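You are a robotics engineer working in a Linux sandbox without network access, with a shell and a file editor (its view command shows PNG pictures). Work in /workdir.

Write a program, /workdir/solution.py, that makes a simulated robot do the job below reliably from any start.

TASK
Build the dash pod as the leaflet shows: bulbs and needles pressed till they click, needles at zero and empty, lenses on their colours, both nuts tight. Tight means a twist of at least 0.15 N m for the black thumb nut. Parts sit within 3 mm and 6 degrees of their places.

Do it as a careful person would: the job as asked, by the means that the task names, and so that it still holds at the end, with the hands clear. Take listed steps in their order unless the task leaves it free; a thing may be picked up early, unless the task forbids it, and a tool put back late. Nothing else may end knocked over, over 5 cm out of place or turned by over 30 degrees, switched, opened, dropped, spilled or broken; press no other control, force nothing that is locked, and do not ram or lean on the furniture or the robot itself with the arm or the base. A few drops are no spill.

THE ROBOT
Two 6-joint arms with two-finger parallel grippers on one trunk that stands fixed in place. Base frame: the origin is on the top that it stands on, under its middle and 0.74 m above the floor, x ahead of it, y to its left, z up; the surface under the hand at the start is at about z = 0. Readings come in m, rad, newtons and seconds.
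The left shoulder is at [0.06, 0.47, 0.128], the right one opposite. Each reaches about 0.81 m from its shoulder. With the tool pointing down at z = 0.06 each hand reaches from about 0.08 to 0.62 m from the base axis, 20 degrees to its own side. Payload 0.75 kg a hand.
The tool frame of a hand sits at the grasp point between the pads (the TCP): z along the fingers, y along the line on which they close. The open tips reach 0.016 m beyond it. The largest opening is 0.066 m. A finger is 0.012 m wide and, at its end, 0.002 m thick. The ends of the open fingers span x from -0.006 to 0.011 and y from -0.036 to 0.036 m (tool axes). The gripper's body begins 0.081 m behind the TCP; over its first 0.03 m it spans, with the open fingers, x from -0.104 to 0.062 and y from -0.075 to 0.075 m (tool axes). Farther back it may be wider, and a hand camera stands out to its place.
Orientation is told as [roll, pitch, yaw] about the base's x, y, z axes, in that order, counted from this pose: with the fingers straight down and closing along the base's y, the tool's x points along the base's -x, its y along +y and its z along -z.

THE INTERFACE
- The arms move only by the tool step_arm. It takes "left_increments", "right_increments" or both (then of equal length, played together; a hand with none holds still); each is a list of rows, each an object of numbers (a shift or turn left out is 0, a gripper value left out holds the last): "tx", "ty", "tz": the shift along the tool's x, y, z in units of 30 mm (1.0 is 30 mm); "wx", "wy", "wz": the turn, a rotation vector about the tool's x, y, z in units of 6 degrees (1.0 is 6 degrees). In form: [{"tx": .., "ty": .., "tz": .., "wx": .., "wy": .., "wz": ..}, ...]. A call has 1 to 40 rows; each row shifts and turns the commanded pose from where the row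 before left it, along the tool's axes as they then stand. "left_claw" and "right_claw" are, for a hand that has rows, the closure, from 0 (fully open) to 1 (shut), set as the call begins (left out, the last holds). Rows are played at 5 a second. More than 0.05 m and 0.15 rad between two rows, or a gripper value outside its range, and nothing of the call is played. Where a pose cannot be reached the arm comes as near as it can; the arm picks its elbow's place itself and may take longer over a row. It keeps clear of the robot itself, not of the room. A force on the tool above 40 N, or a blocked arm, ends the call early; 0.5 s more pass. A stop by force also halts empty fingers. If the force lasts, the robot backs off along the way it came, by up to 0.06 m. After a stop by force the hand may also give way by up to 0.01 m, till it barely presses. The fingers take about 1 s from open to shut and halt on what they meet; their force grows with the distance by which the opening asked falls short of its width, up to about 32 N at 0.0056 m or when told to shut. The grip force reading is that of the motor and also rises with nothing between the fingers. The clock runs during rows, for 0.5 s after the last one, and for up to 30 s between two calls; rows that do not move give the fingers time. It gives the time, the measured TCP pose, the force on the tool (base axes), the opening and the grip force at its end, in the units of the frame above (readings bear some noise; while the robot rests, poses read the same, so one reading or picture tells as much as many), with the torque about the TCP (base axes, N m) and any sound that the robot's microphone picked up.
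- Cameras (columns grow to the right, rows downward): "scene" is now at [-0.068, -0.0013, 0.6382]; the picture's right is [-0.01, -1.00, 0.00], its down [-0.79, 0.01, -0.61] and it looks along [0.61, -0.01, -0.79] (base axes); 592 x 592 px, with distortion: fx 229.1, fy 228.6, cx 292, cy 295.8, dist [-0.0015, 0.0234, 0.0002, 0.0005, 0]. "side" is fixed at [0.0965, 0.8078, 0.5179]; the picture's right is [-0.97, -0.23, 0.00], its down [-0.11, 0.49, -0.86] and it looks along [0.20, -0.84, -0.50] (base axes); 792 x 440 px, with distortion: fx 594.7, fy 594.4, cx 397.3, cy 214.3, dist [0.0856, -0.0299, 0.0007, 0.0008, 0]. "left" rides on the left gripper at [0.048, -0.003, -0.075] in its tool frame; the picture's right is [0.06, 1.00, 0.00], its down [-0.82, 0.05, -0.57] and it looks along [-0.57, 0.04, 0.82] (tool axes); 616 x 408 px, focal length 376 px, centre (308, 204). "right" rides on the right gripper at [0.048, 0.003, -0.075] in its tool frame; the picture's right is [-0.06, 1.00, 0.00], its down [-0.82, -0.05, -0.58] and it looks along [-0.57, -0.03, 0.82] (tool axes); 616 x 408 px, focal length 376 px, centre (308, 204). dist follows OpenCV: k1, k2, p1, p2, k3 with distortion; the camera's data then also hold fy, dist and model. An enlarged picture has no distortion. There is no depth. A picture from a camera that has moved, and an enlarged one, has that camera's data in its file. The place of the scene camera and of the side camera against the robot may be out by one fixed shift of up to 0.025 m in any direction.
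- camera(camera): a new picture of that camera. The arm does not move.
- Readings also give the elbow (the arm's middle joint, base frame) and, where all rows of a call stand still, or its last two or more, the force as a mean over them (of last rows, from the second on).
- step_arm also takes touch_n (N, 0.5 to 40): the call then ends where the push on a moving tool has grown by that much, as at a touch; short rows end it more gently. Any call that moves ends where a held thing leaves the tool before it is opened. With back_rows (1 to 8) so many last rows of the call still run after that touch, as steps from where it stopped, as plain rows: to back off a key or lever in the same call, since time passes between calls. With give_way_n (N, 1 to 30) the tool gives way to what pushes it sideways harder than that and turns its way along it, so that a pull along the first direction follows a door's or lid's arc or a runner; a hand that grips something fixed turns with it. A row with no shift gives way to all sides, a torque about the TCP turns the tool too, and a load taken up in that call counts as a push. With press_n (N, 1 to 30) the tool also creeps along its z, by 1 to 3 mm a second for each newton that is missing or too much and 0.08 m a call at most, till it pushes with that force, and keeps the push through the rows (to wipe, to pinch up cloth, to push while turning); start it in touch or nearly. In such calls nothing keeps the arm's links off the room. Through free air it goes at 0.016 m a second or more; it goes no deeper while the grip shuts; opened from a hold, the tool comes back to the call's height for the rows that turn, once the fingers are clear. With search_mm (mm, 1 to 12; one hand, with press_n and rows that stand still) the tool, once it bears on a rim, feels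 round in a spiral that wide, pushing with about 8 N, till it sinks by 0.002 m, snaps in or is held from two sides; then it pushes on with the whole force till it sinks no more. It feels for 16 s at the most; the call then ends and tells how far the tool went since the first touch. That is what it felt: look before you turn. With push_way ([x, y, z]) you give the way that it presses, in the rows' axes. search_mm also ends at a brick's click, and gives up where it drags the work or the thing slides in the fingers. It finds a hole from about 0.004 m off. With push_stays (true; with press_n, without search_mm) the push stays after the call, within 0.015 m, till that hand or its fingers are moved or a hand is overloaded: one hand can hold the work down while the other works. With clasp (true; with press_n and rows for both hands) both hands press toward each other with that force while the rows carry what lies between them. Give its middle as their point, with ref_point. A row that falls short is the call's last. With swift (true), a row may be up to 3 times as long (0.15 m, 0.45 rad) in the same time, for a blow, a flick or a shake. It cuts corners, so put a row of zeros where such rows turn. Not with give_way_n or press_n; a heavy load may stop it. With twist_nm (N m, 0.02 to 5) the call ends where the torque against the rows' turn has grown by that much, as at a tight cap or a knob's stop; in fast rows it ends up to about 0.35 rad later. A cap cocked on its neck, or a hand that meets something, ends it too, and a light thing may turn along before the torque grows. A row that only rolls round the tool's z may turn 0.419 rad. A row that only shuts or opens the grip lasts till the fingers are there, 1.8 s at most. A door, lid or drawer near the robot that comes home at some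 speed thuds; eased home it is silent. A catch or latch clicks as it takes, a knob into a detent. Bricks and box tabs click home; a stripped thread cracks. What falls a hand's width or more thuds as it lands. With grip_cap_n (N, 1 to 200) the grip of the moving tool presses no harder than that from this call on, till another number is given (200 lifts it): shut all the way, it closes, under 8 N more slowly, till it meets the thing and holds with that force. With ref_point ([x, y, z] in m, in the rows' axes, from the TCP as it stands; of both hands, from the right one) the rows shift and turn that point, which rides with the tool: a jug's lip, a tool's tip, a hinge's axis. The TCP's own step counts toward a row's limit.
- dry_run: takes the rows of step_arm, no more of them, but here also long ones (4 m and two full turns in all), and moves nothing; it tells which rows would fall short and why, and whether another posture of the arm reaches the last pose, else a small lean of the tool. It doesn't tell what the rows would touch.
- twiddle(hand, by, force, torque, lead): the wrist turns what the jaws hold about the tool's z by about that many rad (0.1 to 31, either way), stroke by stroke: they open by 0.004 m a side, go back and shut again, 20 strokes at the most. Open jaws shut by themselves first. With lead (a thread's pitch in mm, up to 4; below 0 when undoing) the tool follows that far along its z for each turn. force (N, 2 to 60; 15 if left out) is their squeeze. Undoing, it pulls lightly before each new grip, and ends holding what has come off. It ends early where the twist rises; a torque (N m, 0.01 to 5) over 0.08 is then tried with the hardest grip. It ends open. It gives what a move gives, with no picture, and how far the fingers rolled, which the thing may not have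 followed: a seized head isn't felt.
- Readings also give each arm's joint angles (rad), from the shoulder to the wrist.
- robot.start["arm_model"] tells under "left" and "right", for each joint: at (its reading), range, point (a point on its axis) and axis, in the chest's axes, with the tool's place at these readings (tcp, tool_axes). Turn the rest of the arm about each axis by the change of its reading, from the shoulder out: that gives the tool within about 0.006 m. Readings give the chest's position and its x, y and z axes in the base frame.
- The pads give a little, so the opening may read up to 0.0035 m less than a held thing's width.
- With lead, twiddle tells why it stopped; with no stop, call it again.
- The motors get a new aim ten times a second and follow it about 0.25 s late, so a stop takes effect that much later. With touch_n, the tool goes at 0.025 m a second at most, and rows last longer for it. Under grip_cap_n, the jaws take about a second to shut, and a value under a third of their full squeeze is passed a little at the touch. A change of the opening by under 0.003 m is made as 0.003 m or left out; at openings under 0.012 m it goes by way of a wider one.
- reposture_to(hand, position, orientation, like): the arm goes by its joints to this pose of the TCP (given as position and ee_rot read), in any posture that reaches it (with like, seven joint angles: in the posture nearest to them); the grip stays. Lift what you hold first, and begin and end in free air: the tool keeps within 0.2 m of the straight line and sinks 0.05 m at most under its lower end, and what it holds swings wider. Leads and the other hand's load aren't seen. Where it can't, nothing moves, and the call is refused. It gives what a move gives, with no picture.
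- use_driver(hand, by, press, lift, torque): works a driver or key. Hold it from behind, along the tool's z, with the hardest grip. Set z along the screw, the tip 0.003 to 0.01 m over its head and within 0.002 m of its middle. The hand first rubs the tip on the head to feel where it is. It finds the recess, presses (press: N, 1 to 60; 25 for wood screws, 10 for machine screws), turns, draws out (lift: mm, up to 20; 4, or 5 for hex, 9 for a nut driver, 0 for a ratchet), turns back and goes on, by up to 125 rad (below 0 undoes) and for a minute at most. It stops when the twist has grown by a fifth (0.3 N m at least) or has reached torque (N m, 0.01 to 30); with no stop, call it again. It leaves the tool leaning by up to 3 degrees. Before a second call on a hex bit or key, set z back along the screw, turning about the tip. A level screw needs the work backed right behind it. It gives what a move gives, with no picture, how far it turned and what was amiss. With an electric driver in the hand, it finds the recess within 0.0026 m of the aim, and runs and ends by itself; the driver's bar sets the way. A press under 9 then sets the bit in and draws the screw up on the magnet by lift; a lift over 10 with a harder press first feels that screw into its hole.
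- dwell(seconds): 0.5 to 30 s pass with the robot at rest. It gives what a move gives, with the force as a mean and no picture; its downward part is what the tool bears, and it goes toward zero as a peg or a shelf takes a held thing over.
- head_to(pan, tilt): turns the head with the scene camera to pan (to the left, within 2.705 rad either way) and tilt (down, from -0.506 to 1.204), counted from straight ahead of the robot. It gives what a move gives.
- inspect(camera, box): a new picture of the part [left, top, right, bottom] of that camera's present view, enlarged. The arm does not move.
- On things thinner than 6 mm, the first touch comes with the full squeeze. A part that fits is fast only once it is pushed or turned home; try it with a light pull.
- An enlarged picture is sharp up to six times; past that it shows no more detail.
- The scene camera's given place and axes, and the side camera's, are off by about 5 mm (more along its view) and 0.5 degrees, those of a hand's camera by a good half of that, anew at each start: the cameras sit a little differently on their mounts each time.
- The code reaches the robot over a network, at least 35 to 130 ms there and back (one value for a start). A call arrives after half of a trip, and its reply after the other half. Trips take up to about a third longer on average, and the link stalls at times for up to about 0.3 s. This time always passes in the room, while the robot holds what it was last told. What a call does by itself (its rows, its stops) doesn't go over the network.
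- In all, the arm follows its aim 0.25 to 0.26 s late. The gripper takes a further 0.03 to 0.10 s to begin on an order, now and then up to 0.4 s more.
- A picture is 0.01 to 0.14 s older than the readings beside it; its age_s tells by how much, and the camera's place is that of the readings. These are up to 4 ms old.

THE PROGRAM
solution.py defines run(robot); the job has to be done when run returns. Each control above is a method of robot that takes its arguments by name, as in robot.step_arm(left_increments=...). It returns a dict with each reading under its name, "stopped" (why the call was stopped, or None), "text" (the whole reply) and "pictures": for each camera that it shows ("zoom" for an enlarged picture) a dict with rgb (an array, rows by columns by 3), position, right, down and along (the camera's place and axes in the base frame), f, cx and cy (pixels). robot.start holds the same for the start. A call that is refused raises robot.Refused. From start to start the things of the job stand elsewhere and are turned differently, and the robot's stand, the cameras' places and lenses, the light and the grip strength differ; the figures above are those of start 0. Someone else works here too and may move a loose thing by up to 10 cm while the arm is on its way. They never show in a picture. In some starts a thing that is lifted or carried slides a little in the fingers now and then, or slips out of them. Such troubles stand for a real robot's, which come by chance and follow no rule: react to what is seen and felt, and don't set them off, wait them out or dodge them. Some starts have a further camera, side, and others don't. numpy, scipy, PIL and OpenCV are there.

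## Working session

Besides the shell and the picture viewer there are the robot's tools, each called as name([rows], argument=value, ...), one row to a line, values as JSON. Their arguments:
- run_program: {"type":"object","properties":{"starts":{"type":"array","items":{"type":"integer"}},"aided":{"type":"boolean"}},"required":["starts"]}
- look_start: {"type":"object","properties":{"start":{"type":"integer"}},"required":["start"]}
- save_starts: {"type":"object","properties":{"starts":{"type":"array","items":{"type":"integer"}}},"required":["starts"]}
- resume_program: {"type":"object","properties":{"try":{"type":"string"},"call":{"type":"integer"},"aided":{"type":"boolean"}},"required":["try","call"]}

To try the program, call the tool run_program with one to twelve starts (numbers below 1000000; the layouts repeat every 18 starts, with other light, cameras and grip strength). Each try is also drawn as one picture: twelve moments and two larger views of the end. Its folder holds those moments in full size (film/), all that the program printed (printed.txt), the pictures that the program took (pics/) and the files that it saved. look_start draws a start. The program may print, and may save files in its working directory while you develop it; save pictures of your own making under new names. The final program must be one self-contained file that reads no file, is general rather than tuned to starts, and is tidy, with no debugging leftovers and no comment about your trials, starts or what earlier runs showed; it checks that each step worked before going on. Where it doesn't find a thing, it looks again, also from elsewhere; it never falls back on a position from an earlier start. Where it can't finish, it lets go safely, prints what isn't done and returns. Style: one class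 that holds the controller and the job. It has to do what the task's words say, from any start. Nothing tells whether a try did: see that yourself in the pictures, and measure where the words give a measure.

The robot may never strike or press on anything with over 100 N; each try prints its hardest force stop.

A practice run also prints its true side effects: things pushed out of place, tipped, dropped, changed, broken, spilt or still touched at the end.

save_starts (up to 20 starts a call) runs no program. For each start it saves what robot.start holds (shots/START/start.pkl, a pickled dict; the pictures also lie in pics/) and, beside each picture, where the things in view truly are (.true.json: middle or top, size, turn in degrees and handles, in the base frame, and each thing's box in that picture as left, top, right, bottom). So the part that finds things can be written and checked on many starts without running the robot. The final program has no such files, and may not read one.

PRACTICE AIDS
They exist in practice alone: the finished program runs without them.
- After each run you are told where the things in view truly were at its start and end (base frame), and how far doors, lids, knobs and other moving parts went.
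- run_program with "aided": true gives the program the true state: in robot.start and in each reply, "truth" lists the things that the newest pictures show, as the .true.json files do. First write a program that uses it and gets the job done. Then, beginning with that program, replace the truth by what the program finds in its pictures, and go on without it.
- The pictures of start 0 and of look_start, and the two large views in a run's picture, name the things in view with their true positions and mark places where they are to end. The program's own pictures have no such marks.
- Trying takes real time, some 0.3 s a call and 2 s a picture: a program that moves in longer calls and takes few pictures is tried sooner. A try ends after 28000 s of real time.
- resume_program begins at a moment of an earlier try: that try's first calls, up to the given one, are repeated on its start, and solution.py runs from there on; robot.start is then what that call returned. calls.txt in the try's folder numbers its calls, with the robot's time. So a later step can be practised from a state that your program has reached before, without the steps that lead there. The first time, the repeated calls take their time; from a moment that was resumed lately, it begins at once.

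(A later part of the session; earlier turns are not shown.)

```bash
cd /workdir && cat src/50_ctrl.py
```

```text
# ---------------------------------------------------------------- the controller

class Trouble(Exception):
    """A step went wrong in a way that calls for a fresh look and another try."""


class DashPodBuilder:
    def __init__(self, robot):
        self.robot = robot
        self.arms = [Record(name=name, side=side, base=shift(-330.0), mount=None, white=None, held=None, aim=None, aim_q=None,
                            errors=np.zeros(30), doubt=np.diag(ERROR_SPREAD ** 2), seen_at=None)
                     for name, side in (('left', 1), ('right', -1))]
        self.ground = self.heights = BENCH_HEIGHTS
        self.grown = widen(self.heights)
        self.scene, self.head, self.leaflet, self.heard = None, None, None, ''
        self.dice, self.unrest, self.moves, self.shunned = np.random.default_rng(0), 0.0, 0, []
        self.parts = parts_list()
        self.take_in(robot.start)
        for arm in self.arms:
            arm.mount = inverse(arm.reading) @ given_pose(robot.start['pictures'][arm.name])

    # ------------------------------------------------------------ moving

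    def take_in(self, reply):
        """Keeps the readings of a reply."""
        self.reply = reply
        self.heard += reply.get('heard') or ''
        for arm in self.arms:
            arm.reading = told_pose(reply[arm.name + '_position'], reply[arm.name + '_ee_rot'])
            q = np.delete(reply[arm.name + '_joint angles'], 2)
            scale = np.array([10, 10, 10, 1000, 1000, 1000])
            terms, miss = jacobian(arm.side, q) * scale[:, None], gap(forward(arm.side, q), arm.reading) * scale
            arm.q = q + np.linalg.solve(terms.T @ terms + 1e6 * np.eye(6), terms.T @ miss)
            arm.width = reply[arm.name + '_width'] * 1000
            arm.torque = np.array(reply[arm.name + '_ft_torque'])
            arm.force = np.array(reply.get(arm.name + '_mean force') or reply[arm.name + '_ft_force'])

    @staticmethod
    def tool(arm):
        return true_pose(arm, arm.q)

    def aim_here(self, arm):
        """Gives an arm a known commanded pose for the rows to count from: the one that holds it where it is."""
        arm.aim_q = aim_for(arm.side, arm.q, 0)
        aim = forward(arm.side, arm.aim_q) @ DOWN
        position, angles = (aim[:3, 3] / 1000).round(4), Rotation.from_matrix(aim[:3, :3]).as_euler('xyz').round(3)
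        arm.aim = told_pose(position, angles)
        with suppress(self.robot.Refused):
            self.take_in(self.robot.reposture_to(hand=arm.name, position=position.tolist(), orientation=angles.tolist(),
                                                 like=np.insert(arm.aim_q, 2, 0.0).tolist()))

    def play(self, arm, aims, **options):
        """Gives the joints these aims, one for each row; long steps get rows in between."""
        postures = [arm.aim_q]
        for q in aims:
            step = gap(forward(arm.side, postures[-1]), forward(arm.side, q))
            only_roll = np.array_equal(q[:5], postures[-1][:5])
            count = int(max(np.linalg.norm(step[:3]) / 44, np.linalg.norm(step[3:]) / (0.4 if only_roll else 0.135))) + 1
            postures += [*np.linspace(postures[-1], q, count + 1)[1:-1], q]
        for first in range(1, len(postures), 40):
            rows = []
            for q in postures[first:first + 40]:
                step = gap(np.eye(4), inverse(arm.aim) @ forward(arm.side, q))
                step = np.r_[step[:3].round(1), step[3:].round(3)] * (q is not arm.aim_q)
                arm.aim, arm.aim_q = arm.aim @ nudge(np.eye(4), step), q
                values = np.r_[step[:3] / 30, step[3:] / np.radians(6)]
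                rows.append(dict(zip(('tx', 'ty', 'tz', 'wx', 'wy', 'wz'), values.tolist())))
            self.take_in(self.robot.step_arm(**{arm.name + '_increments': rows}, **options))
            if self.reply['stopped'] or any('out of reach' in key for key in self.reply):
                why = self.reply['stopped'] or 'out of reach'
                self.aim_here(arm)
                raise Trouble('the %s arm was stopped: %s' % (arm.name, why))

    def follow(self, arm, path, rest=1, **options):
        """Leads the joints through postures, each joint with its aim ahead by what it lags."""
        if not np.all(slack(path) > min(slack(arm.q), 0) - 0.05):
            raise Trouble('the %s arm cannot reach its goal' % arm.name)
        way, last, aims = np.zeros(6), arm.q, []
        for q in path:
            way = np.where(np.abs(q - last) > 0.0002, np.sign(q - last), way)
            aims += [aim_for(arm.side, posture, way) for posture in ([q] if aims else [last, q])]
            last = q
        self.play(arm, aims + aims[-1:] * rest, **options)

    def glide(self, arm, goal, pace=8.0):
        """Takes the fingertips along a straight line, by up to `pace` mm in a row."""
        start = self.tool(arm) @ PAD
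        step = gap(start, goal @ PAD)
        count = int(max(np.linalg.norm(step[:3]), 100 * np.linalg.norm(step[3:])) / pace) + 1
        shares = np.arange(1, count + 1) / count
        path = joints_for(arm, np.array([nudge(start, step * share) for share in shares]) @ inverse(PAD))
        self.follow(arm, path, touch_n=BUMP)

    def lift(self, arm, height):
        """Draws the tool up by a height, or as far as the arm gets."""
        path = joints_for(arm, raised(self.tool(arm), np.linspace(0, height, int(height / 7) + 2)[1:]))
        path = path[:np.cumprod(slack(path) > -0.03).sum()]
        if len(path):
            self.follow(arm, path, touch_n=BUMP)

    def roll(self, arm, angle, pace, rest=1):
        """Turns the hand about its own axis, clockwise as the arm sees it, by `pace` rad in a row."""
        angles = np.linspace(0, -arm.side * angle, int(abs(angle) / pace) + 2)[1:]
        aims = [arm.aim_q + (0, 0, 0, 0, 0, turn) for turn in angles]
        self.play(arm, aims + aims[-1:] * rest)

    def dip(self, arm, goal, heights):
        """Leads the tool through these heights over a pose."""
        self.follow(arm, joints_for(arm, raised(goal, np.array(heights, float))), touch_n=BUMP)

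    def settle(self, arm, goal, tolerance, point=PAD, tries=6, bias=(0.0, 0.0)):
        """Lowers the tool to a goal, each time with a better aim, till a point that rides on it is near enough."""
        bias, heights = np.r_[bias[:2], 0.0], np.arange(max(gap(goal, self.tool(arm))[2] - 2, 4), 0.5, -2.5)
        for attempt in range(tries):
            self.dip(arm, shift(*bias) @ goal, [*heights, 0])
            miss = gap(self.tool(arm) @ point, goal @ point)[:3]
            self.note('settle', miss, bias, arm.force)
            if np.linalg.norm(miss / tolerance) < 1 + 0.15 * attempt:
                break
            resting = arm.force[2] > 7
            if np.linalg.norm(miss[:2]) > 9 or (resting and miss[2] < (-4.2 if attempt else -9)):
                raise Trouble('something is in the way of the %s hand' % arm.name)
            bias += np.clip(0.4 * miss * (np.abs(miss / tolerance) > 0.5), (-1.5, -1.5, -1.5 + 1.2 * resting), 1.5)
            heights = np.arange(6 + max(-miss[2] - 2, 0), 1, -2)
            heights = np.r_[heights[0], heights]
        return bias

    def route(self, arm, start, goal):
        """Postures from one to another on an arc that clears everything."""
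        load = carry(arm.held.grip, arm.held.kind.skin) if arm.held else np.zeros((0, 3))
        time = np.linspace(0, 1, 161)[:, None]
        share = np.clip((time - 0.12) / 0.76, 0, 1)
        bulges = [(0, reach / 2 - lift, -reach, 0, reach / 2, 0) for reach in (0, 0.2, 0.4) for lift in (0, 0.06, 0.12, 0.2, 0.32, 0.5)]
        for bulge in np.vstack([bulges, self.dice.normal((0, -0.1, -0.3, 0, 0, 0), (0.15, 0.15, 0.25, 0.2, 0.2, 0.4), (150, 6))]):
            path = start + (goal - start) * share ** 2 * (3 - 2 * share) + bulge * np.sqrt(np.abs(np.sin(np.pi * time)))
            if not np.all(slack(path) > min(slack(start), 0) - 0.05):
                continue
            tools = true_pose(arm, path)
            step = np.abs(gap(tools[:-1], tools[1:]))
            pace = np.maximum(np.linalg.norm(step[:, :3], axis=1) / 36, np.linalg.norm(step[:, 3:], axis=1) / 0.12)
            rows = np.r_[0, np.cumsum(np.maximum(pace, np.abs(np.diff(path, axis=0)).max(1) / 0.14))]
            checks = np.unique(np.searchsorted(rows, np.r_[np.arange(0, rows[-1], 0.3), rows[-1]]))
            height, apart = aloft(self.grown, tools[checks], arm.width, load), berth(arm.side, path[checks], arm.width)
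            ends = np.minimum(height[0] + 8 * rows[checks], height[-1] + 8 * (rows[-1] - rows[checks]))
            if np.all(height >= np.minimum(ends - 2, 18)) and apart.min() >= min(apart[0], apart[-1], 7) - 2:
                count = int(np.ceil(rows[-1])) + 2
                ease = np.cumsum(np.r_[0.5, np.ones(count - 2), 0.5]) / (count - 1) * rows[-1]
                return np.stack([np.interp(ease, rows, joint) for joint in path.T], -1)
        return None

    def travel(self, arm, goal):
        """Takes an arm through free air to a posture; the other arm gets out of its way first."""
        for other in self.arms:
            if other is not arm and not self.parked(other):
                self.park(other)
        self.swing(arm, goal)

    def swing(self, arm, goal):
        path = self.route(arm, arm.q, goal)
        if path is None:
            raise Trouble('the %s arm has no free way' % arm.name)
        self.follow(arm, path, rest=2)

    @staticmethod
    def parked(arm):
        return np.abs(arm.q - PARK)[:3].max() < 0.15

    def park(self, arm):
        if not self.parked(arm):
            self.swing(arm, PARK)

    def jaws(self, arm, width, rows=None, **options):
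        rows = rows or 2 + int(abs(width - arm.width) / 14)
        self.play(arm, [arm.aim_q] * rows, **{arm.name + '_claw': float(np.clip(1 - width / 66, 0, 1))}, **options)

    # ------------------------------------------------------------ looking

    def snap(self, camera, box=None):
        if box is None:
            return self.robot.camera(camera=camera)['pictures'][camera]
        return self.robot.inspect(camera=camera, box=[float(edge) for edge in box])['pictures']['zoom']

    def hand_view(self, arm, picture, q):
        tool = true_pose(arm, q)
        view = make_view(picture, tool @ arm.mount, arm.white)
        for finger in on_fingers(FINGER, arm.width):
            cover_up(view, carry(tool, finger), view.f / 100)
        return view

    def camera_terms(self, arm, q):
        """How the pose of a hand's camera changes with each error of its arm."""
        camera, small = true_pose(arm, q) @ arm.mount, 1e-3 * ERROR_SPREAD + 1e-9
        moved = np.array([true_pose(arm, q, arm.errors + change) @ arm.mount for change in np.diag(small)])
        return camera, gap(camera, moved).T / small

    def forget_posture(self, arm, q):
        """What was left over in the last posture holds the less, the farther the arm has gone."""
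        keep = 0.0 if arm.seen_at is None else np.exp(-np.linalg.norm(q - arm.seen_at) / 0.6)
        fade = np.r_[np.ones(24), np.full(6, keep)]
        arm.errors = arm.errors * fade
        arm.doubt = arm.doubt * np.outer(fade, fade) + np.diag(ERROR_SPREAD ** 2 * (1 - fade ** 2))
        arm.seen_at = q

    def learn_errors(self, arm, q, camera, information):
        self.forget_posture(arm, q)
        expected, terms = self.camera_terms(arm, q)
        noise = np.linalg.inv(information + np.diag([1e-4] * 3 + [10.0] * 3)) + np.diag([0.05] * 3 + [2e-4] * 3) ** 2
        arm.errors, arm.doubt = kalman(arm.errors, arm.doubt, terms, gap(expected, camera), noise)

    def locate(self, arm, picture, q):
        """Corrects the model of an arm by the edges of the bench in a picture from its hand."""
        self.forget_posture(arm, q)
        view = self.hand_view(arm, picture, q)
        expected, terms = self.camera_terms(arm, q)
        doubt = np.sqrt(np.diag(terms @ arm.doubt @ terms.T))
        prior, reaches = np.diag(np.r_[1 + 2 * doubt[:3], 0.004 + 2 * doubt[3:]]) ** 2, (7, 5, 3, 2, 2)
        if arm.white is None and doubt[:3].max() > 1.5:
            found = search_bench(view, min(90, 20 + 4 * doubt[:3].max()), min(0.15, 3 * doubt[5]))
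            view.pose, reaches = inverse(found) @ expected, (9, 7, 5, 4, 3, 2, 2)
            prior = prior + np.diag([15] * 3 + [0.05] * 3) ** 2
        view.share, information = fit_camera(view, BENCH_EDGES, self.heights, prior, reaches)
        view.sighting = (q, view.pose, information) if view.share > 0.4 else None
        self.note(arm, view, expected)
        if view.sighting:
            self.learn_errors(arm, *view.sighting)
        view.pose = true_pose(arm, q) @ arm.mount
        return view

    def note(self, *a): pass

    def look(self, arm):
        return self.locate(arm, self.snap(arm.name), arm.q)

    def lookouts(self, arm, target, distance, count=3000):
        """Postures, and their tool poses, from which a hand's camera faces a point."""
        dice = np.random.default_rng(0).uniform(size=(3, count))
        cameras = (shift(*target) @ spin('z', 2 * np.pi * dice[0]) @ spin('x', np.pi - (2 * dice[1] - 0.75) * 0.85)
                   @ shift(z=-distance * (1 + 0.25 * dice[2])))
        tools = cameras @ inverse(arm.mount)
        q = joints_for(arm, tools)
        good = (slack(q) > 0.15) & (np.abs(q[:, 3]) < 2.2) & (tools[:, 2, 2] < -0.6)
        return q[good], tools[good]

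    def calibrate(self, arm):
        """Learns where a hand's camera sits, and the errors of its arm, from views of the pod."""
        self.jaws(arm, 66)
        arm.errors, arm.doubt = np.zeros(30), np.diag(ERROR_SPREAD ** 2)
        q, tools = self.lookouts(arm, (0, 0, POD_FLOOR), 210)
        q = q[aloft(self.grown, tools, 66) > 55]
        chosen = [q[np.abs(q[:, 3:] - (0, 1.3, 1.0)).sum(1).argmin()]]
        for _ in range(6):
            apart = np.linalg.norm((q[:, None] - np.array(chosen)) * (3, 2, 2, 1.5, 1.5, 0.7), axis=2)
            chosen.append(q[apart.min(1).argmax()])
        shots = []
        for goal in sorted(chosen, key=lambda posture: posture[5]):
            self.travel(arm, goal)
            self.play(arm, [arm.aim_q] * 2)
            shots.append((self.snap(arm.name), arm.q))
        view = make_view(dict(shots[0][0], rgb=np.mean([picture['rgb'] for picture, _ in shots], 0)), arm.mount)
        prior = np.diag([6, 6, 6, 0.004, 0.004, 0.004]) ** 2
        share, _ = fit_camera(view, finger_edges(arm.width), None, prior, (36, 24, 16, 10, 6, 3, 2, 2))
        arm.mount = view.pose
        views = [self.locate(arm, *shot) for shot in shots]
        views = [view if view.sighting else self.locate(arm, *shot) for view, shot in zip(views, shots)]
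        views = [view for view in views if view.sighting]
        if share < 0.5 or len(views) < 4:
            raise Trouble('the %s hand could not be calibrated' % arm.name)
        arm.doubt = np.diag(ERROR_SPREAD ** 2)
        for view in views:
            self.learn_errors(arm, *view.sighting)
        arm.white = np.median([floor_colour(view) for view in views], 0)

    def scene_view(self, low, high):
        """An enlarged picture from the head of the part of the bench between two corners."""
        corners = np.array([(x, y, z) for x in (low[0], high[0]) for y in (low[1], high[1]) for z in (0, 50)])
        pixels = project(self.scene, corners)
        middle, half = (pixels.min(0) + pixels.max(0)) / 2, np.ptp(pixels, axis=0).max() / 2
        limit = np.array(self.scene.covered.shape[::-1])
        middle = np.clip(middle, half, limit - half)
        return make_view(self.snap('scene', np.r_[middle - half, middle + half]), self.scene.pose, self.scene.white)

    def hide_arms(self, view):
        """Leaves out of a view from the head what the arms hide."""
        for arm in self.arms:
            for points in HAND_BODY + on_fingers(FINGER, arm.width) + on_fingers(FINGER_ROOT, arm.width):
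                cover_up(view, carry(self.tool(arm), points), 3)
            joints = carry(arm.base, np.array([link[:3, 3] for link in links(arm.side, arm.q)]))
            for a, b in zip(joints[1:4], joints[2:5]):
                cover_up(view, np.vstack([end + box_skin((-40,) * 3, (40,) * 3, 80) for end in (a, b)]), 3)
        return view

    def overview(self, pose):
        """A sharp view from the head of what lies round a pose."""
        view = self.hide_arms(self.scene_view(pose[:2, 3] - 135, pose[:2, 3] + 135))
        fit_camera(view, BENCH_EDGES, self.heights, np.diag([0.3] * 3 + [0.0003] * 3) ** 2, (3, 2))
        return view

    def panorama(self):
        """One sharp picture from the head of the whole work area, pieced together from enlarged ones."""
        zoom, tile, size = 5.5, 106, np.array(self.scene.covered.shape[::-1])
        pixels = project(self.scene, prism(WORK_AREA, 0, 40))
        low, high = np.clip(pixels.min(0), 0, size - tile), np.clip(pixels.max(0), tile, size)
        centre, shape = zoom * (self.scene.centre - low), tuple((zoom * (high - low)).astype(int).tolist())
        image = np.zeros((*shape[::-1], 3), np.uint8)
        lefts, tops = (np.linspace(a, b - tile, int(np.ceil((b - a - 4) / (tile - 4)))) for a, b in zip(low, high))
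        for left in lefts:
            for top in tops:
                picture = self.snap('scene', (left, top, left + tile, top + tile))
                scale = zoom * self.scene.f / picture['f']
                offset = centre - scale * (np.array([picture['cx'], picture['cy']]) - 0.5)
                cv2.warpAffine(np.asarray(picture['rgb'], np.uint8), np.c_[scale * np.eye(2), offset], shape, image,
                               borderMode=cv2.BORDER_TRANSPARENT)
        whole = {'rgb': image, 'f': zoom * self.scene.f, 'cx': centre[0] + 0.5, 'cy': centre[1] + 0.5}
        view = self.hide_arms(make_view(whole, self.scene.pose, self.scene.white))
        view.covered |= cv2.dilate(np.uint8(image.max(2) == 0), np.ones((7, 7), np.uint8))
        prior = np.diag([4.0] * 3 + [0.004] * 3) ** 2
        view.share, _ = fit_camera(view, BENCH_EDGES, self.heights, prior, (9, 5, 3, 2, 2))
        self.scene.pose = view.pose
        return view

    def place_robot(self, base):
        """Corrects a guess of where the robot stands by where the head sees its feet."""
        moves = []
        for arm in self.arms:
            edges = foot_edges(arm.side)
            corners = carry(base, edges[:, :3])
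            view = self.scene_view(corners.min(0) - 35, corners.max(0) + 35)
            guess = view.pose = inverse(base) @ view.pose
            share, _ = fit_camera(view, edges, None, np.diag([25, 25, 0.01, 1e-5, 1e-5, 1e-5]) ** 2, (60, 40, 24, 12, 6, 3))
            self.note('foot', share, gap(view.pose, guess)[:3])
            moves += [gap(view.pose, guess)[:2]] * int(share > 0.5)
        if len(moves) == 2:
            base = base @ shift(*np.mean(moves, 0)) @ spin('z', (moves[1][0] - moves[0][0]) / 940)
        for arm in self.arms:
            arm.base = base

    def find_bench(self):
        """Finds the bench with the head's camera; gives the pose of the robot's base as that camera has it."""
        picture = self.snap('scene')
        given = given_pose(picture)
        self.scene = make_view(picture, shift(x=-320.0) @ given)
        view = self.scene_view((-200, -260), (200, 260))
        self.scene.pose = inverse(search_bench(view, 170, 0.2)) @ view.pose
        for half, spread in ((360, 20.0), (150, 8.0)):
            view = self.scene_view((-140, -half), (140, half))
            prior = np.diag([spread] * 3 + [spread / 1000] * 3) ** 2
            share, _ = fit_camera(view, BENCH_EDGES, self.heights, prior, (9, 7, 5, 3, 2, 2))
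            self.scene.pose = view.pose
        if share < 0.3:
            raise Trouble('the pod is not to be seen')
        self.scene.white = floor_colour(view)
        return self.scene.pose @ inverse(given)

    def map_ground(self):
        self.leaflet = find_leaflet(self.scene_view((130, -340), (240, 340)))
        self.ground = surroundings(self.arms[0].base, self.leaflet)
        self.remap()

    def follow_board(self):
        """Moves the robot in the bench frame if the head has seen that the board has slid on the table."""
        slide = np.eye(4) if self.head is None else flat(self.scene.pose @ inverse(self.head))
        self.head = self.scene.pose
        self.note('slide', gap(np.eye(4), slide) * (1, 1, 1, 1000, 1000, 1000))
        if np.linalg.norm(gap(np.eye(4), slide) * (1, 1, 0, 0, 0, 200)) > 2:
            for arm in self.arms:
                arm.base, arm.errors[:6] = slide @ nudge(np.eye(4), arm.errors[:6]) @ arm.base, 0.0
                arm.doubt[[0, 1, 5], [0, 1, 5]] += np.square([1.0, 1.0, 0.003])
            self.map_ground()

    def lost(self):
        """The parts whose place is not known, the largest first."""
        held = [id(arm.held) for arm in self.arms]
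        return sorted((part for part in self.parts if part.pose is None and id(part) not in held), key=lambda part: -part.kind.size)

    def search(self, view, in_pod):
        """Looks for the lost parts in a view, beside the pod or also in it."""
        for kind in {part.kind.name: part.kind for part in self.lost()}.values():
            rest = Record(**dict(vars(view), covered=view.covered.copy()))
            hide_fixtures(rest, self.arms[0].base, self.leaflet)
            hide_pod(rest, kind, in_pod)
            for part in self.parts:
                if part.pose is not None:
                    hide_part(rest, part.kind, part.pose)
            wanted = [part for part in self.lost() if part.kind is kind]
            for part, fit in zip(wanted, seek(rest, kind, self.heights, len(wanted))):
                part.pose = fit.pose
                self.note('found', part, rest, fit)

    def survey(self):
        """Finds out anew where all the loose parts lie."""
        for arm in self.arms:
            self.park(arm)
        view = self.panorama()
        if view.share < 0.25:
            self.find_bench()
            view = self.panorama()
        self.follow_board()
        for part in self.parts:
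            part.pose = part.pose if part.done or part.clicked else None
        self.remap()
        part = self.next_part()
        if part.pose is None and part.grip is not None:
            part.pose = self.fit_seat([view], part)
        self.search(view, False)
        self.search(view, True)
        self.remap()

    def hunt(self, part):
        """Looks for a part that the head does not see with the cameras of the hands."""
        for x, y in LOOKOUTS:
            arm = self.arms[y < 0]
            q, tools = self.lookouts(arm, (x, y, BOARD_TOP), 230)
            free = aloft(self.grown, tools, arm.width) > 60
            if part.pose is None and free.any():
                self.travel(arm, q[free][(tools[free] @ arm.mount)[:, 2, 2].argmin()])
                view = self.look(arm)
                self.search(view, False)
                self.search(view, True)
                self.remap()
        if part.pose is None:
            raise Trouble('the %s is nowhere to be seen' % part.kind.name)
```

```bash
cd /workdir && cat src/60_plan.py src/75_nut.py src/80_job.py devx.py exp.py
```

```text
    # ------------------------------------------------------------ planning

    def remap(self, without=None):
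        """Draws the height map anew, with every part that lies somewhere but one."""
        self.heights = self.ground.copy()
        for part in self.parts:
            if part.pose is not None and part is not without:
                paint_part(self.heights, part.kind, part.pose)
        self.grown = widen(self.heights)

    def stance_costs(self, tools, width, least=0.05):
        """How ill each of these tool poses suits each arm; infinite where it cannot get there."""
        q = np.array([joints_for(arm, np.array([tools, shift(z=45.0) @ tools])) for arm in self.arms])
        spare = slack(q).min(1)
        costs = np.where(spare > least, 0.2 / np.maximum(spare, 0.05), np.inf) + 4 * (1 + tools[:, 2, 2])
        for tool in self.shunned:
            alike = (tools[:, :3, :3] * tool[:3, :3]).sum((1, 2)) - 3
            costs += 4 * np.exp(5 * alike) * (np.linalg.norm(tools[:, :3, 3] - tool[:3, 3], axis=1) < 45)
        alive = np.isfinite(costs).any(0)
        margin = room(self.grown, tools[alive], width)
        costs[:, alive] += np.where(margin > 0, 3 / np.maximum(margin, 1), np.inf)
        for arm, postures, row in zip(self.arms, q, costs):
            near = np.isfinite(row) & (postures[0, :, 2] > 1.9)
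            row[near] += np.where(berth(arm.side, postures[0, near], width) > 7, 0, np.inf)
        return costs

    def grasp_costs(self, kind, pose, wanted=True):
        """The cost of each grasp of a part at a pose: by arm, turn and variant."""
        tools = pose @ kind.grasps
        roll = np.abs(tools[..., 2, 1])
        alive = np.isfinite(kind.grasp_costs) & (tools[..., 2, 2] < -0.5) & (roll < 0.5) & wanted
        costs = np.full((2, *alive.shape), np.inf)
        for chosen, width in ((alive & ~by_ends(kind.grasps), kind.width), (alive & by_ends(kind.grasps), kind.length)):
            costs[:, chosen] = self.stance_costs(tools[chosen], opening(width)) + (kind.grasp_costs / 2 + 6 * roll)[chosen]
        return costs

    def onward_costs(self, part):
        """What each grasp costs from there on: at the part's seat, or else by way of a new grasp."""
        kind, lean = part.kind, np.abs(lean_of(part.kind.grasps))
        costs = self.grasp_costs(kind, part.seat, (lean < 0.01) | (kind.name != 'nut'))
        costs = costs.min(1, keepdims=True) if kind.round else costs
        blade_down = ('needle' in kind.name) & (kind.grasps[..., 0, 2] > -0.55)
        return np.minimum(costs, np.select([by_ends(kind.grasps), lean < 0.95, blade_down, lean < 2.5], [80, 20, 60, 40], 60))

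    def best_grasp(self, part, pose, onward, wanted=True):
        """The arm and the grasp with which to take a part up from a pose, and what they cost."""
        costs = self.grasp_costs(part.kind, pose, wanted) + onward + self.dice.uniform(0, self.unrest, part.kind.grasp_costs.shape)
        side, turn, variant = np.unravel_index(costs.argmin(), costs.shape)
        return self.arms[side], part.kind.grasps[turn, variant], costs.min()

    def best_rake(self, part, width):
        """The arm, and where its hand goes down, for one finger to draw a part into the open along the tool's -y."""
        skin = carry(part.pose, part.kind.skin)
        low, high = skin.min(0), skin.max(0)
        x, y, turn, lean = self.dice.uniform((*low[:2] - 6, 0, -0.7), (*high[:2] + 6, 2 * np.pi, 0.7), (12000, 4)).T
        tools = shift(x, y, low[2] + 4) @ spin('z', turn) @ spin('y', lean) @ DOWN @ shift(-PAD_MIDDLE, -width / 2, -TIP)
        swept = np.abs(carry(inverse(tools), skin) - (PAD_MIDDLE, width / 2 - 4, 0)) < (4, 4, TIP - 1)
        tools = tools[swept.all(2).sum(1) > 2]
        self.remap()
        costs = 3 * self.stance_costs(tools, width)
        self.remap(part)
        drawn = skin - RAKE * tools[:, None, :3, 1]
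        costs += 20 * (height_at(self.grown[8], drawn) > low[2] + 2).mean(1) + 20 * (height_at(self.heights, drawn) < low[2] - 3).mean(1)
        costs += np.where(room(self.grown, tools @ shift(y=-RAKE), width) > 0, 0, np.inf)
        self.remap()
        if not np.isfinite(costs).any():
            raise Trouble('no finger can get at the %s' % part.kind.name)
        side, best = np.unravel_index(costs.argmin(), costs.shape)
        return self.arms[side], tools[best]

    def seat_costs(self, arm, part, seats, heights, least):
        """How ill it suits a hand to let its part go in each of these seats, or at some heights over them."""
        tools = seats @ inverse(part.grip)
        return np.min([self.stance_costs(shift(z=height) @ tools, opening(part.width), least)[int(arm.side < 0)] + 3 * height
                       for height in heights], 0)

    def best_seat(self, arm, part):
        """The seat of a part, turned so as to suit the hand that holds it; None if that cannot get it there."""
        seats = part.seat @ spin('z', TURNS if part.kind.round else TURNS[:1])
        costs = self.seat_costs(arm, part, seats, (0.0, 1.5), 0.04)
        if np.isfinite(costs).any() and (part.kind.name != 'nut' or part.grip[2, 2] < -0.995):
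            return seats[costs.argmin()]
        return None

    def stations(self, part, lean):
        """Tool poses of a given lean in which the held part rests on a free piece of the board."""
        attitude = spin('y', np.clip(lean, *LEAN_LIMITS)) @ DOWN @ inverse(PAD)
        skin = carry(part.grip, part.kind.skin)
        fingers = carry(attitude, np.vstack(on_fingers(FINGER, 0.0)))
        low = min(carry(attitude, skin)[:, 2].min(), fingers[:, 2].min() - 0.8)
        x, y, turn = self.dice.uniform((-118, -325, 0), (90, 325, 2 * np.pi), (2500, 3)).T
        tools = shift(x, y, BOARD_TOP - low) @ spin('z', turn) @ attitude
        under = carry(tools, skin[::4])
        free = (height_at(self.grown[12], under).max(1) == BOARD_TOP) & (height_at(self.heights, under).min(1) == BOARD_TOP)
        return tools[free & ((np.abs(x + 80) < 20) | (np.abs(y) > 130))]

    def best_station(self, arm, part):
        """Where a hand can put its part down for a better grasp, and the lean it then swings to, if any."""
        kind, side = part.kind, int(arm.side < 0)
        leans = wrap(lean_of(inverse(part.grip)) - np.radians([0, 90, -90, 180])) * ~by_ends(inverse(part.grip))
        excess = np.abs(leans - np.clip(leans, *LEAN_LIMITS))
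        attitude = (np.maximum(excess, 0.25) + (kind.name == 'bulb', 0.01, 0.01, 0.02)).argmin()
        tools = self.stations(part, leans[attitude])
        costs = self.stance_costs(tools, opening(part.width))[side]
        if attitude in (1, 2) and excess[0] > 0.15:
            swing = PAD @ spin('y', LEAN_LIMITS[attitude - 1] - np.clip(leans[attitude], *LEAN_LIMITS)) @ inverse(PAD)
            costs += 2 * self.stance_costs(shift(z=3.0) @ tools @ swing, opening(part.width))[side]
            if np.isfinite(costs).any():
                return tools[costs.argmin()], True
        near = np.argsort(costs + np.linalg.norm(tools[:, :2, 3] - part.seat[:2, 3], axis=1) / 60)[:12]
        near, onward = near[np.isfinite(costs[near])], self.onward_costs(part)
        if not len(near):
            raise Trouble('there is no place to put the %s down' % kind.name)
        totals = [costs[i] + self.best_grasp(part, level(kind, tools[i] @ part.grip), onward)[2] for i in near]
        return tools[near[np.argmin(totals)]], False

    # ------------------------------------------------------------ the nuts

    @staticmethod
    def wound_back(arm, tools):
        """Which of these tool poses leaves the wrist free for a whole stroke."""
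        return np.nan_to_num(np.abs(joints_for(arm, tools)[:, 5] - arm.side * STROKE / 2), nan=9.0).argmin()

    def start_nut(self, arm, part, seat):
        """Sets a nut on its stud and turns it till the thread holds it against a light pull."""
        tips = shift(z=THREAD) @ seat @ spin('z', FINE_TURNS)
        tip = tips[self.wound_back(arm, tips @ inverse(part.grip))]
        self.travel(arm, joints_for(arm, shift(z=24.0) @ tip @ inverse(part.grip)))
        self.check_grip(arm, part)
        for _ in range(3):
            self.glide(arm, shift(z=9.0) @ tip @ inverse(part.grip), 5)
            self.check_grip(arm, part)
            self.settle(arm, tip @ inverse(part.grip), (0.6, 0.6, 3), part.grip, 8)
            self.push(arm, tip @ inverse(part.grip), 3)
            self.note('pushed', arm, part, tip, 3)
            before = self.tool(arm)[2, 3]
            self.roll(arm, STROKE, 0.2)
            self.push(arm, self.tool(arm), -5)
            sunk = before - self.tool(arm)[2, 3]
            self.note('sunk', sunk, arm.force)
            self.ease(arm)
            if sunk > 0:
                arm.held, part.pose, part.clicked = None, shift(z=THREAD - PITCH) @ part.seat, True
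                return
            self.lift(arm, 9)
            self.roll(arm, -STROKE, 0.3)
        raise Trouble('the nut does not take the thread')

    def regrip_nut(self, arm, part):
        """Opens the hand, winds the wrist back and takes hold of the nut on its stud again."""
        tools = part.pose @ shift(z=6.5) @ spin('z', FINE_TURNS) @ DOWN @ shift(-0.7, 0.0, -TIP)
        tool = tools[self.wound_back(arm, tools)]
        self.jaws(arm, 33, rows=4)
        if np.linalg.norm(gap(self.tool(arm), tool)[:3]) < 10:
            self.roll(arm, arm.side * (arm.q[5] - joints_for(arm, tool)[5]), 0.39)
        else:
            self.travel(arm, joints_for(arm, shift(z=25.0) @ tool))
            self.look(arm)
            self.glide(arm, shift(z=8.0) @ tool, 5)
        if not self.look(arm).sighting:
            raise Trouble('the pod is not where it was')
        self.settle(arm, tool, (1.0, 1.0, 1.5), tries=4)
        self.jaws(arm, 0, rows=5)
        if abs(arm.width - part.kind.width + 1.2) > 2.5:
            raise Trouble('the nut is not between the fingers')
        self.ease(arm)

    def feel_turn(self, arm, twists):
        """One stroke in small steps; says whether it ended because the twist had grown to that of a tight nut."""
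        grown = 0.0
        while arm.side * arm.aim_q[5] > -STROKE / 2:
            self.roll(arm, 0.06 if grown > 0.1 else 0.2, 0.25, rest=0)
            before, grown = grown, arm.torque[2] - np.median(twists)
            self.note('twist', '%.2f %.2f lag %.0f' % (arm.torque[2], grown, 1000 * (arm.aim_q - arm.q)[5]), self.tool(arm)[:3, 3])
            if grown > TIGHT + 0.1 or min(before, grown) > TIGHT + 0.03:
                return True
            twists += [arm.torque[2]] * int(grown < 0.1)
        return False

    def tighten(self, part):
        """Runs a nut down its thread, stroke by stroke, till it is tight."""
        arm, twists = self.arms[int(part.seat[1, 3] < 0)], []
        arm = min(self.arms, key=lambda other: (self.parked(other), other is not arm))
        self.remap()
        for _ in range(12):
            self.regrip_nut(arm, part)
            left = part.pose[2, 3] - part.seat[2, 3]
            if left > 2 * PITCH:
                self.roll(arm, STROKE, 0.3)
                twists.append(arm.torque[2])
                self.note('stroke', left, arm.torque[2], self.tool(arm)[:3, 3])
            elif self.feel_turn(arm, twists or [arm.torque[2]]):
                part.pose = part.seat
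                self.ease(arm)
                self.jaws(arm, 33, rows=4)
                self.lift(arm, 30)
                return self.check_seat(arm, part)
            part.pose = shift(z=max(left - PITCH * STROKE / (2 * np.pi), 0.0)) @ part.seat
            self.ease(arm)
        raise Trouble('the nut does not get tight')

    # ------------------------------------------------------------ the job

    def next_part(self):
        return next((part for part in self.parts if not part.done), self.parts[-1])

    def mount(self, part):
        """Does what is still to be done for a part to be in its seat and fast."""
        self.get_ready()
        if any(part is other for other in self.lost()):
            self.hunt(part)
        if not part.clicked and (part.pose is None or not self.seated(part)):
            self.bring(part)
        if part.kind.name == 'nut':
            self.tighten(part)
        if part.kind.clicks and not part.clicked and self.seated(part):
            self.press(part)
        if not (part.clicked if part.kind.clicks else self.seated(part)):
            raise Trouble('the %s is not home in its seat' % part.kind.name)
        part.done = True

    def withdraw(self, arm):
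        """Gets a hand clear of the work; it keeps a part only if it still has a proper hold of it."""
        if self.parked(arm) and arm.held is None:
            return
        if not self.holds(arm):
            arm.held = None
            self.jaws(arm, min(66.0, arm.width + 2 * PLAY + 2), rows=4)
        self.lift(arm, np.clip(130 - self.tool(arm)[2, 3], 5, 60))

    def recover(self, tries):
        """Gets ready for another try: a part that is still held is put down after two failures."""
        for arm in self.arms:
            self.shunned.append(self.tool(arm))
            self.withdraw(arm)
            self.aim_here(arm)
            if arm.held is not None and tries > 1:
                self.remap()
                self.set_down(arm, arm.held)
        if all(arm.held is None for arm in self.arms):
            self.survey()

    def persist(self, step, limit):
        """Tries a step again and again, with ever more varied grasps; says whether it worked."""
        self.shunned = []
        for tries in range(limit):
            self.unrest = 1.5 * max(tries - 1, 0)
            try:
                if tries and self.leaflet is not None:
                    self.recover(tries)
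                step()
                return True
            except (Trouble, self.robot.Refused) as trouble:
                print('Trouble: %s' % trouble)
                self.note('TROUBLE', trouble)
        return False

    def get_ready(self):
        """Finds the bench and the parts and calibrates the hands, as far as that is still to be done."""
        if self.leaflet is None:
            for arm in self.arms:
                self.aim_here(arm)
                self.park(arm)
            self.place_robot(inverse(flat(inverse(self.find_bench()))))
            self.map_ground()
            self.survey()
        for arm in self.arms:
            if arm.white is None:
                self.calibrate(arm)

    def leave(self):
        """Puts down what is still held and takes both hands away."""
        for arm in self.arms:
            if arm.held is not None:
                self.remap()
                self.set_down(arm, arm.held)
        for arm in self.arms:
            self.park(arm)

    def build(self):
        for part in self.parts:
            if not self.persist(lambda: self.mount(part), 12):
                break
        self.persist(self.leave, 3)
        missing = [part.kind.name for part in self.parts if not (part.done and self.seated(part))]
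        print('Not done: ' + ', '.join(missing) if missing else 'The dash pod is built.')


import zlib,resource,pickle,time,os,json
np.set_printoptions(precision=2,suppress=True,linewidth=200)
MR=np.array([1,1,1,1e3,1e3,1e3]); DG=np.array([1,1,1,57.3,57.3,57.3])
ORG={s:o for ss,o in (((0,7,10,14),(350,-10)),((1,2,13,16),(350,-60)),((4,6,8),(350,40)),((3,11),(350,90)),((9,17),(250,-10)),((12,),(300,-10)),((5,),(300,40)),((15,),(300,40))) for s in ss}
def overlay(view,kind,pose,H,size=300):
    e=shown_edges(view,kind,pose,H); c=project(view,carry(pose,kind.skin)); s=np.ptp(c,axis=0).max()*1.5+20; lo=(c.min(0)+c.max(0))/2-s/2; sc=size/s
    im=cv2.warpAffine((255*(view.image[:,:,::-1]/255)**.8).astype(np.uint8),np.array([[sc,0,-lo[0]*sc],[0,sc,-lo[1]*sc]]),(size,size),flags=cv2.INTER_CUBIC)
    for a in (project(view,e[:,:3])-lo)*sc: cv2.circle(im,tuple((a*16).astype(int).tolist()),8,(0,255,0),-1,cv2.LINE_AA,4)
    return im
def pack(v): return dict(vars(v),image=cv2.imencode('.jpg',v.image.round().astype(np.uint8),[1,97])[1],covered=cv2.imencode('.png',v.covered)[1],sighting=None)
def unpack(d): return Record(**dict(d,image=cv2.imdecode(d['image'],1).astype(np.float32),covered=cv2.imdecode(d['covered'],0)))
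class Dev(DashPodBuilder):
    keep=False
    def __init__(s,robot):
        s.st=int(os.getcwd().split('start')[-1]); s.log=[]; s.t0=time.time(); s.f=open('log.txt','w'); s.n=0; os.makedirs('ov',exist_ok=True)
        if 'left' not in robot.start.get('pictures',{}):
            robot.start['pictures']={c:robot.camera(camera=c)['pictures'][c] for c in('left','right')}
        super().__init__(robot)
    def p(s,*a): print('%.0f'%s.reply['time'],*a,file=s.f,flush=True)
    def take_in(s,reply):
        super().take_in(reply)
        x={k:v for k,v in reply.items() if not k.startswith(('left_','right_','chest','head','left j','right j')) and k not in('time','text','pictures','truth','arm_model') and v and k!='arm_model'}
        x={k:v for k,v in x.items() if k not in('arm_model','stops so far') and 'joints allow' not in k}
        if x: s.p('   REPLY',x)
    def note(s,tag,*a):
        if not isinstance(tag,str):
            view,expected=a; s.p('   look',tag.name,'share %.2f'%view.share,gap(expected,view.pose)*MR); return
        if tag in('refit','grip','seat'):
            part,views,fit,old,spread=a; pose,share=fit.pose,fit.share; M=shift(*part.kind.middle); s.n+=1
            if s.keep or share<.5: s.log.append(dict(kind='fit',n=s.n,tag=tag,name=part.kind.name,views=[pack(v) for v in views],H=zlib.compress(s.heights.astype(np.float16).tobytes(),1),old=old,new=pose,spread=spread,truth=s.near(part,pose)))
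            im=np.hstack([overlay(v,part.kind,pose,s.heights,240) for v in views]); cv2.putText(im,'%d %s %.2f'%(s.n,tag,share),(3,30),0,.5,(0,0,255),1); cv2.imwrite('ov/%03d.jpg'%s.n,im)
            s.p(tag,'#%d'%s.n,part.kind.name,'s%.2f l%.2f c%.2f'%(share,fit.last,fit.colour),[len(shown_edges(v,part.kind,pose,s.heights)) for v in views],'moved',(gap(old@M,pose@M)*DG).round(1),'at',pose[:3,3].round(1),s.err(part,pose))
        elif tag=='found':
            part,view,fit=a; s.n+=1; im=overlay(view,part.kind,fit.pose,s.heights); cv2.putText(im,'%d found %.2f %.2f'%(s.n,fit.share,fit.colour),(3,14),0,.5,(0,0,255),1); cv2.imwrite('ov/%03d.jpg'%s.n,im)
            s.p('found #%d'%s.n,part.kind.name,carry(fit.pose,part.kind.middle[None])[0],'lean %.0f share %.2f col %.2f'%(np.degrees(np.arccos(np.clip(fit.pose[2,2],-1,1))),fit.share,fit.colour))
        elif tag in('at grasp','closed'): s.p(tag,gap(a[1],s.tool(a[0]))*DG,'w %.1f'%a[0].width,'F',a[0].force)
        elif tag in('over','pushed'): s.log.append(dict(kind='push',tag=tag,F=a[3:],**{k:getattr(a[0],k) for k in('side','q','aim_q','force','torque')})); s.p(tag,*a[3:],gap(a[2],s.tool(a[0])@a[1].grip)*DG,'w %.1f'%a[0].width,'F',a[0].force)
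        else: s.p(tag,*a)
    last={}
    def snap(s,camera,box=None):
        r=s.robot.camera(camera=camera) if box is None else s.robot.inspect(camera=camera,box=[float(e) for e in box])
        tr=r.get('truth'); s.last=(tr['things'] if isinstance(tr,dict) else tr) or []
        return r['pictures'][camera if box is None else 'zoom']
    def near(s,part,pose):
        names={'bulb':'dash bulb','nut':'black thumb nut','cover':'dash pod cover'}; n=names.get(part.kind.name,part.kind.name.replace(' lens',' lamp lens'))
        c=carry(pose,part.kind.middle[None])[0]
        return min((dict(c=np.array(t['centre'])*1e3-np.r_[ORG[s.st%18],0],tilt=t.get('tilt'),yaw=t.get('yaw')) for t in s.last if t['name']==n),key=lambda t:np.linalg.norm(t['c']-c),default=None)
    def err(s,part,pose):
        t=s.near(part,pose)
        if not t: return ''
        e=carry(pose,part.kind.middle[None])[0]-t['c']
        return 'err %s tilt %.0f/%s yaw %.0f/%s%s'%(e.round(1),np.degrees(np.arccos(np.clip(pose[2,2],-1,1))),t['tilt'],np.degrees(np.arctan2(pose[1,0],pose[0,0])),t['yaw'],' BAD'*int(np.linalg.norm(e)>2.5))
    def truth(s):
        tr=s.robot.camera(camera='scene')['truth']; tr=tr['things'] if isinstance(tr,dict) else tr
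        for t in tr: t['c']=np.array(t['centre'])*1e3-np.r_[ORG[s.st%18],0]
        return tr
    def mount(s,part):
        s.p('=====',part.kind.name); super().mount(part); M=shift(*part.kind.middle); s.p('DONE',part.kind.name,gap(part.seat@M,part.pose@M)*DG,'real %.0f cpu %.0f'%(time.time()-s.t0,time.process_time()))
    def panorama(s):
        v=super().panorama(); cv2.imwrite('ov/pano_%04d.jpg'%s.reply['time'],cv2.resize(v.image[:,:,::-1].astype(np.uint8),None,fx=.6,fy=.6,interpolation=cv2.INTER_AREA)); return v
    def save(s): pickle.dump(s.log,open('log.pkl','wb'))
    def dump(s):
        s.take_in(s.robot.dwell(seconds=0.5)); s.p('DUMP',s.reply['time'])
        d=dict(arms=[dict(vars(a),held=[p is a.held for p in s.parts]) for a in s.arms],other={k:v for k,v in vars(s).items() if k in('ground','scene','leaflet','head')},parts=[{k:v for k,v in vars(p).items() if k not in('kind','seat')} for p in s.parts])
        d['other']['ground']=s.ground.astype(np.float16)
        import gzip; pickle.dump(d,gzip.open('st_%.1f.pkl'%s.reply['time'],'wb',1))
    def load(s):
        import glob,gzip
        f=min(sorted(glob.glob('/workdir/runs/*_start%d/st_*.pkl'%s.st))[::-1],key=lambda f:abs(float(f.split('st_')[-1][:-4])-s.reply['time'])); s.p('LOAD',f); d=pickle.load(gzip.open(f,'rb')); vars(s).update(d['other']); s.ground=s.ground.astype(np.float32)
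        for a,b in zip(s.arms+s.parts,d['arms']+d['parts']): vars(a).update(b)
        for a in s.arms: a.held=next((p for p,h in zip(s.parts,a.held) if h),None)
        s.remap()
    def begin(s):
        if s.robot.start['time']>5: return s.load()
        s.get_ready()
        s.dump()
    def tr(s,part):
        names={'bulb':'dash bulb','nut':'black thumb nut','cover':'dash pod cover'}; n=names.get(part.kind.name,part.kind.name.replace(' lens',' lamp lens'))
        c=carry(part.seat if part.pose is None else part.pose,part.kind.middle[None])[0]
        t=min((t for t in s.truth() if t['name']==n),key=lambda t:np.linalg.norm(t['c']-c),default=None)
        s.p('TRUTH',n,*((t['c'],t['tilt'],t['yaw']) if t else ()),'clicked',part.clicked)
    def follow(s,arm,path,*a,**k):
        q0=arm.q; super().follow(arm,path,*a,**k)
        s.log.append(dict(kind='follow',side=arm.side,q0=q0,path=np.array(path)[-8:],q=arm.q,aim_q=arm.aim_q,force=arm.force,t=s.reply['time'],held=arm.held and arm.held.kind.name))
class Drop(Dev):
    drops=0
    def swing(s,arm,goal):
        if not hasattr(s,'rng'): s.rng=np.random.default_rng(s.st)
        if arm.held is not None and s.drops<5 and s.rng.uniform()<0.2:
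            path=s.route(arm,arm.q,goal)
            if path is not None:
                s.drops+=1; s.follow(arm,path[:1+s.rng.integers(len(path))]); s.p('DROP',arm.held.kind.name,(s.tool(arm)@arm.held.grip)[:3,3])
                s.jaws(arm,min(66,arm.width+12),rows=4); s.jaws(arm,0,rows=4); raise Trouble('DROPPED '+arm.held.kind.name)
        super().swing(arm,goal)
def run(robot):
    d=(Drop if 200<=int(os.getcwd().split('start')[-1])<400 else Dev)(robot); d.keep=True
    try: d.build()
    finally: d.p('END real %.0f cpu %.0f'%(time.time()-d.t0,time.process_time()),'rss',resource.getrusage(0).ru_maxrss//1000); d.save()
```

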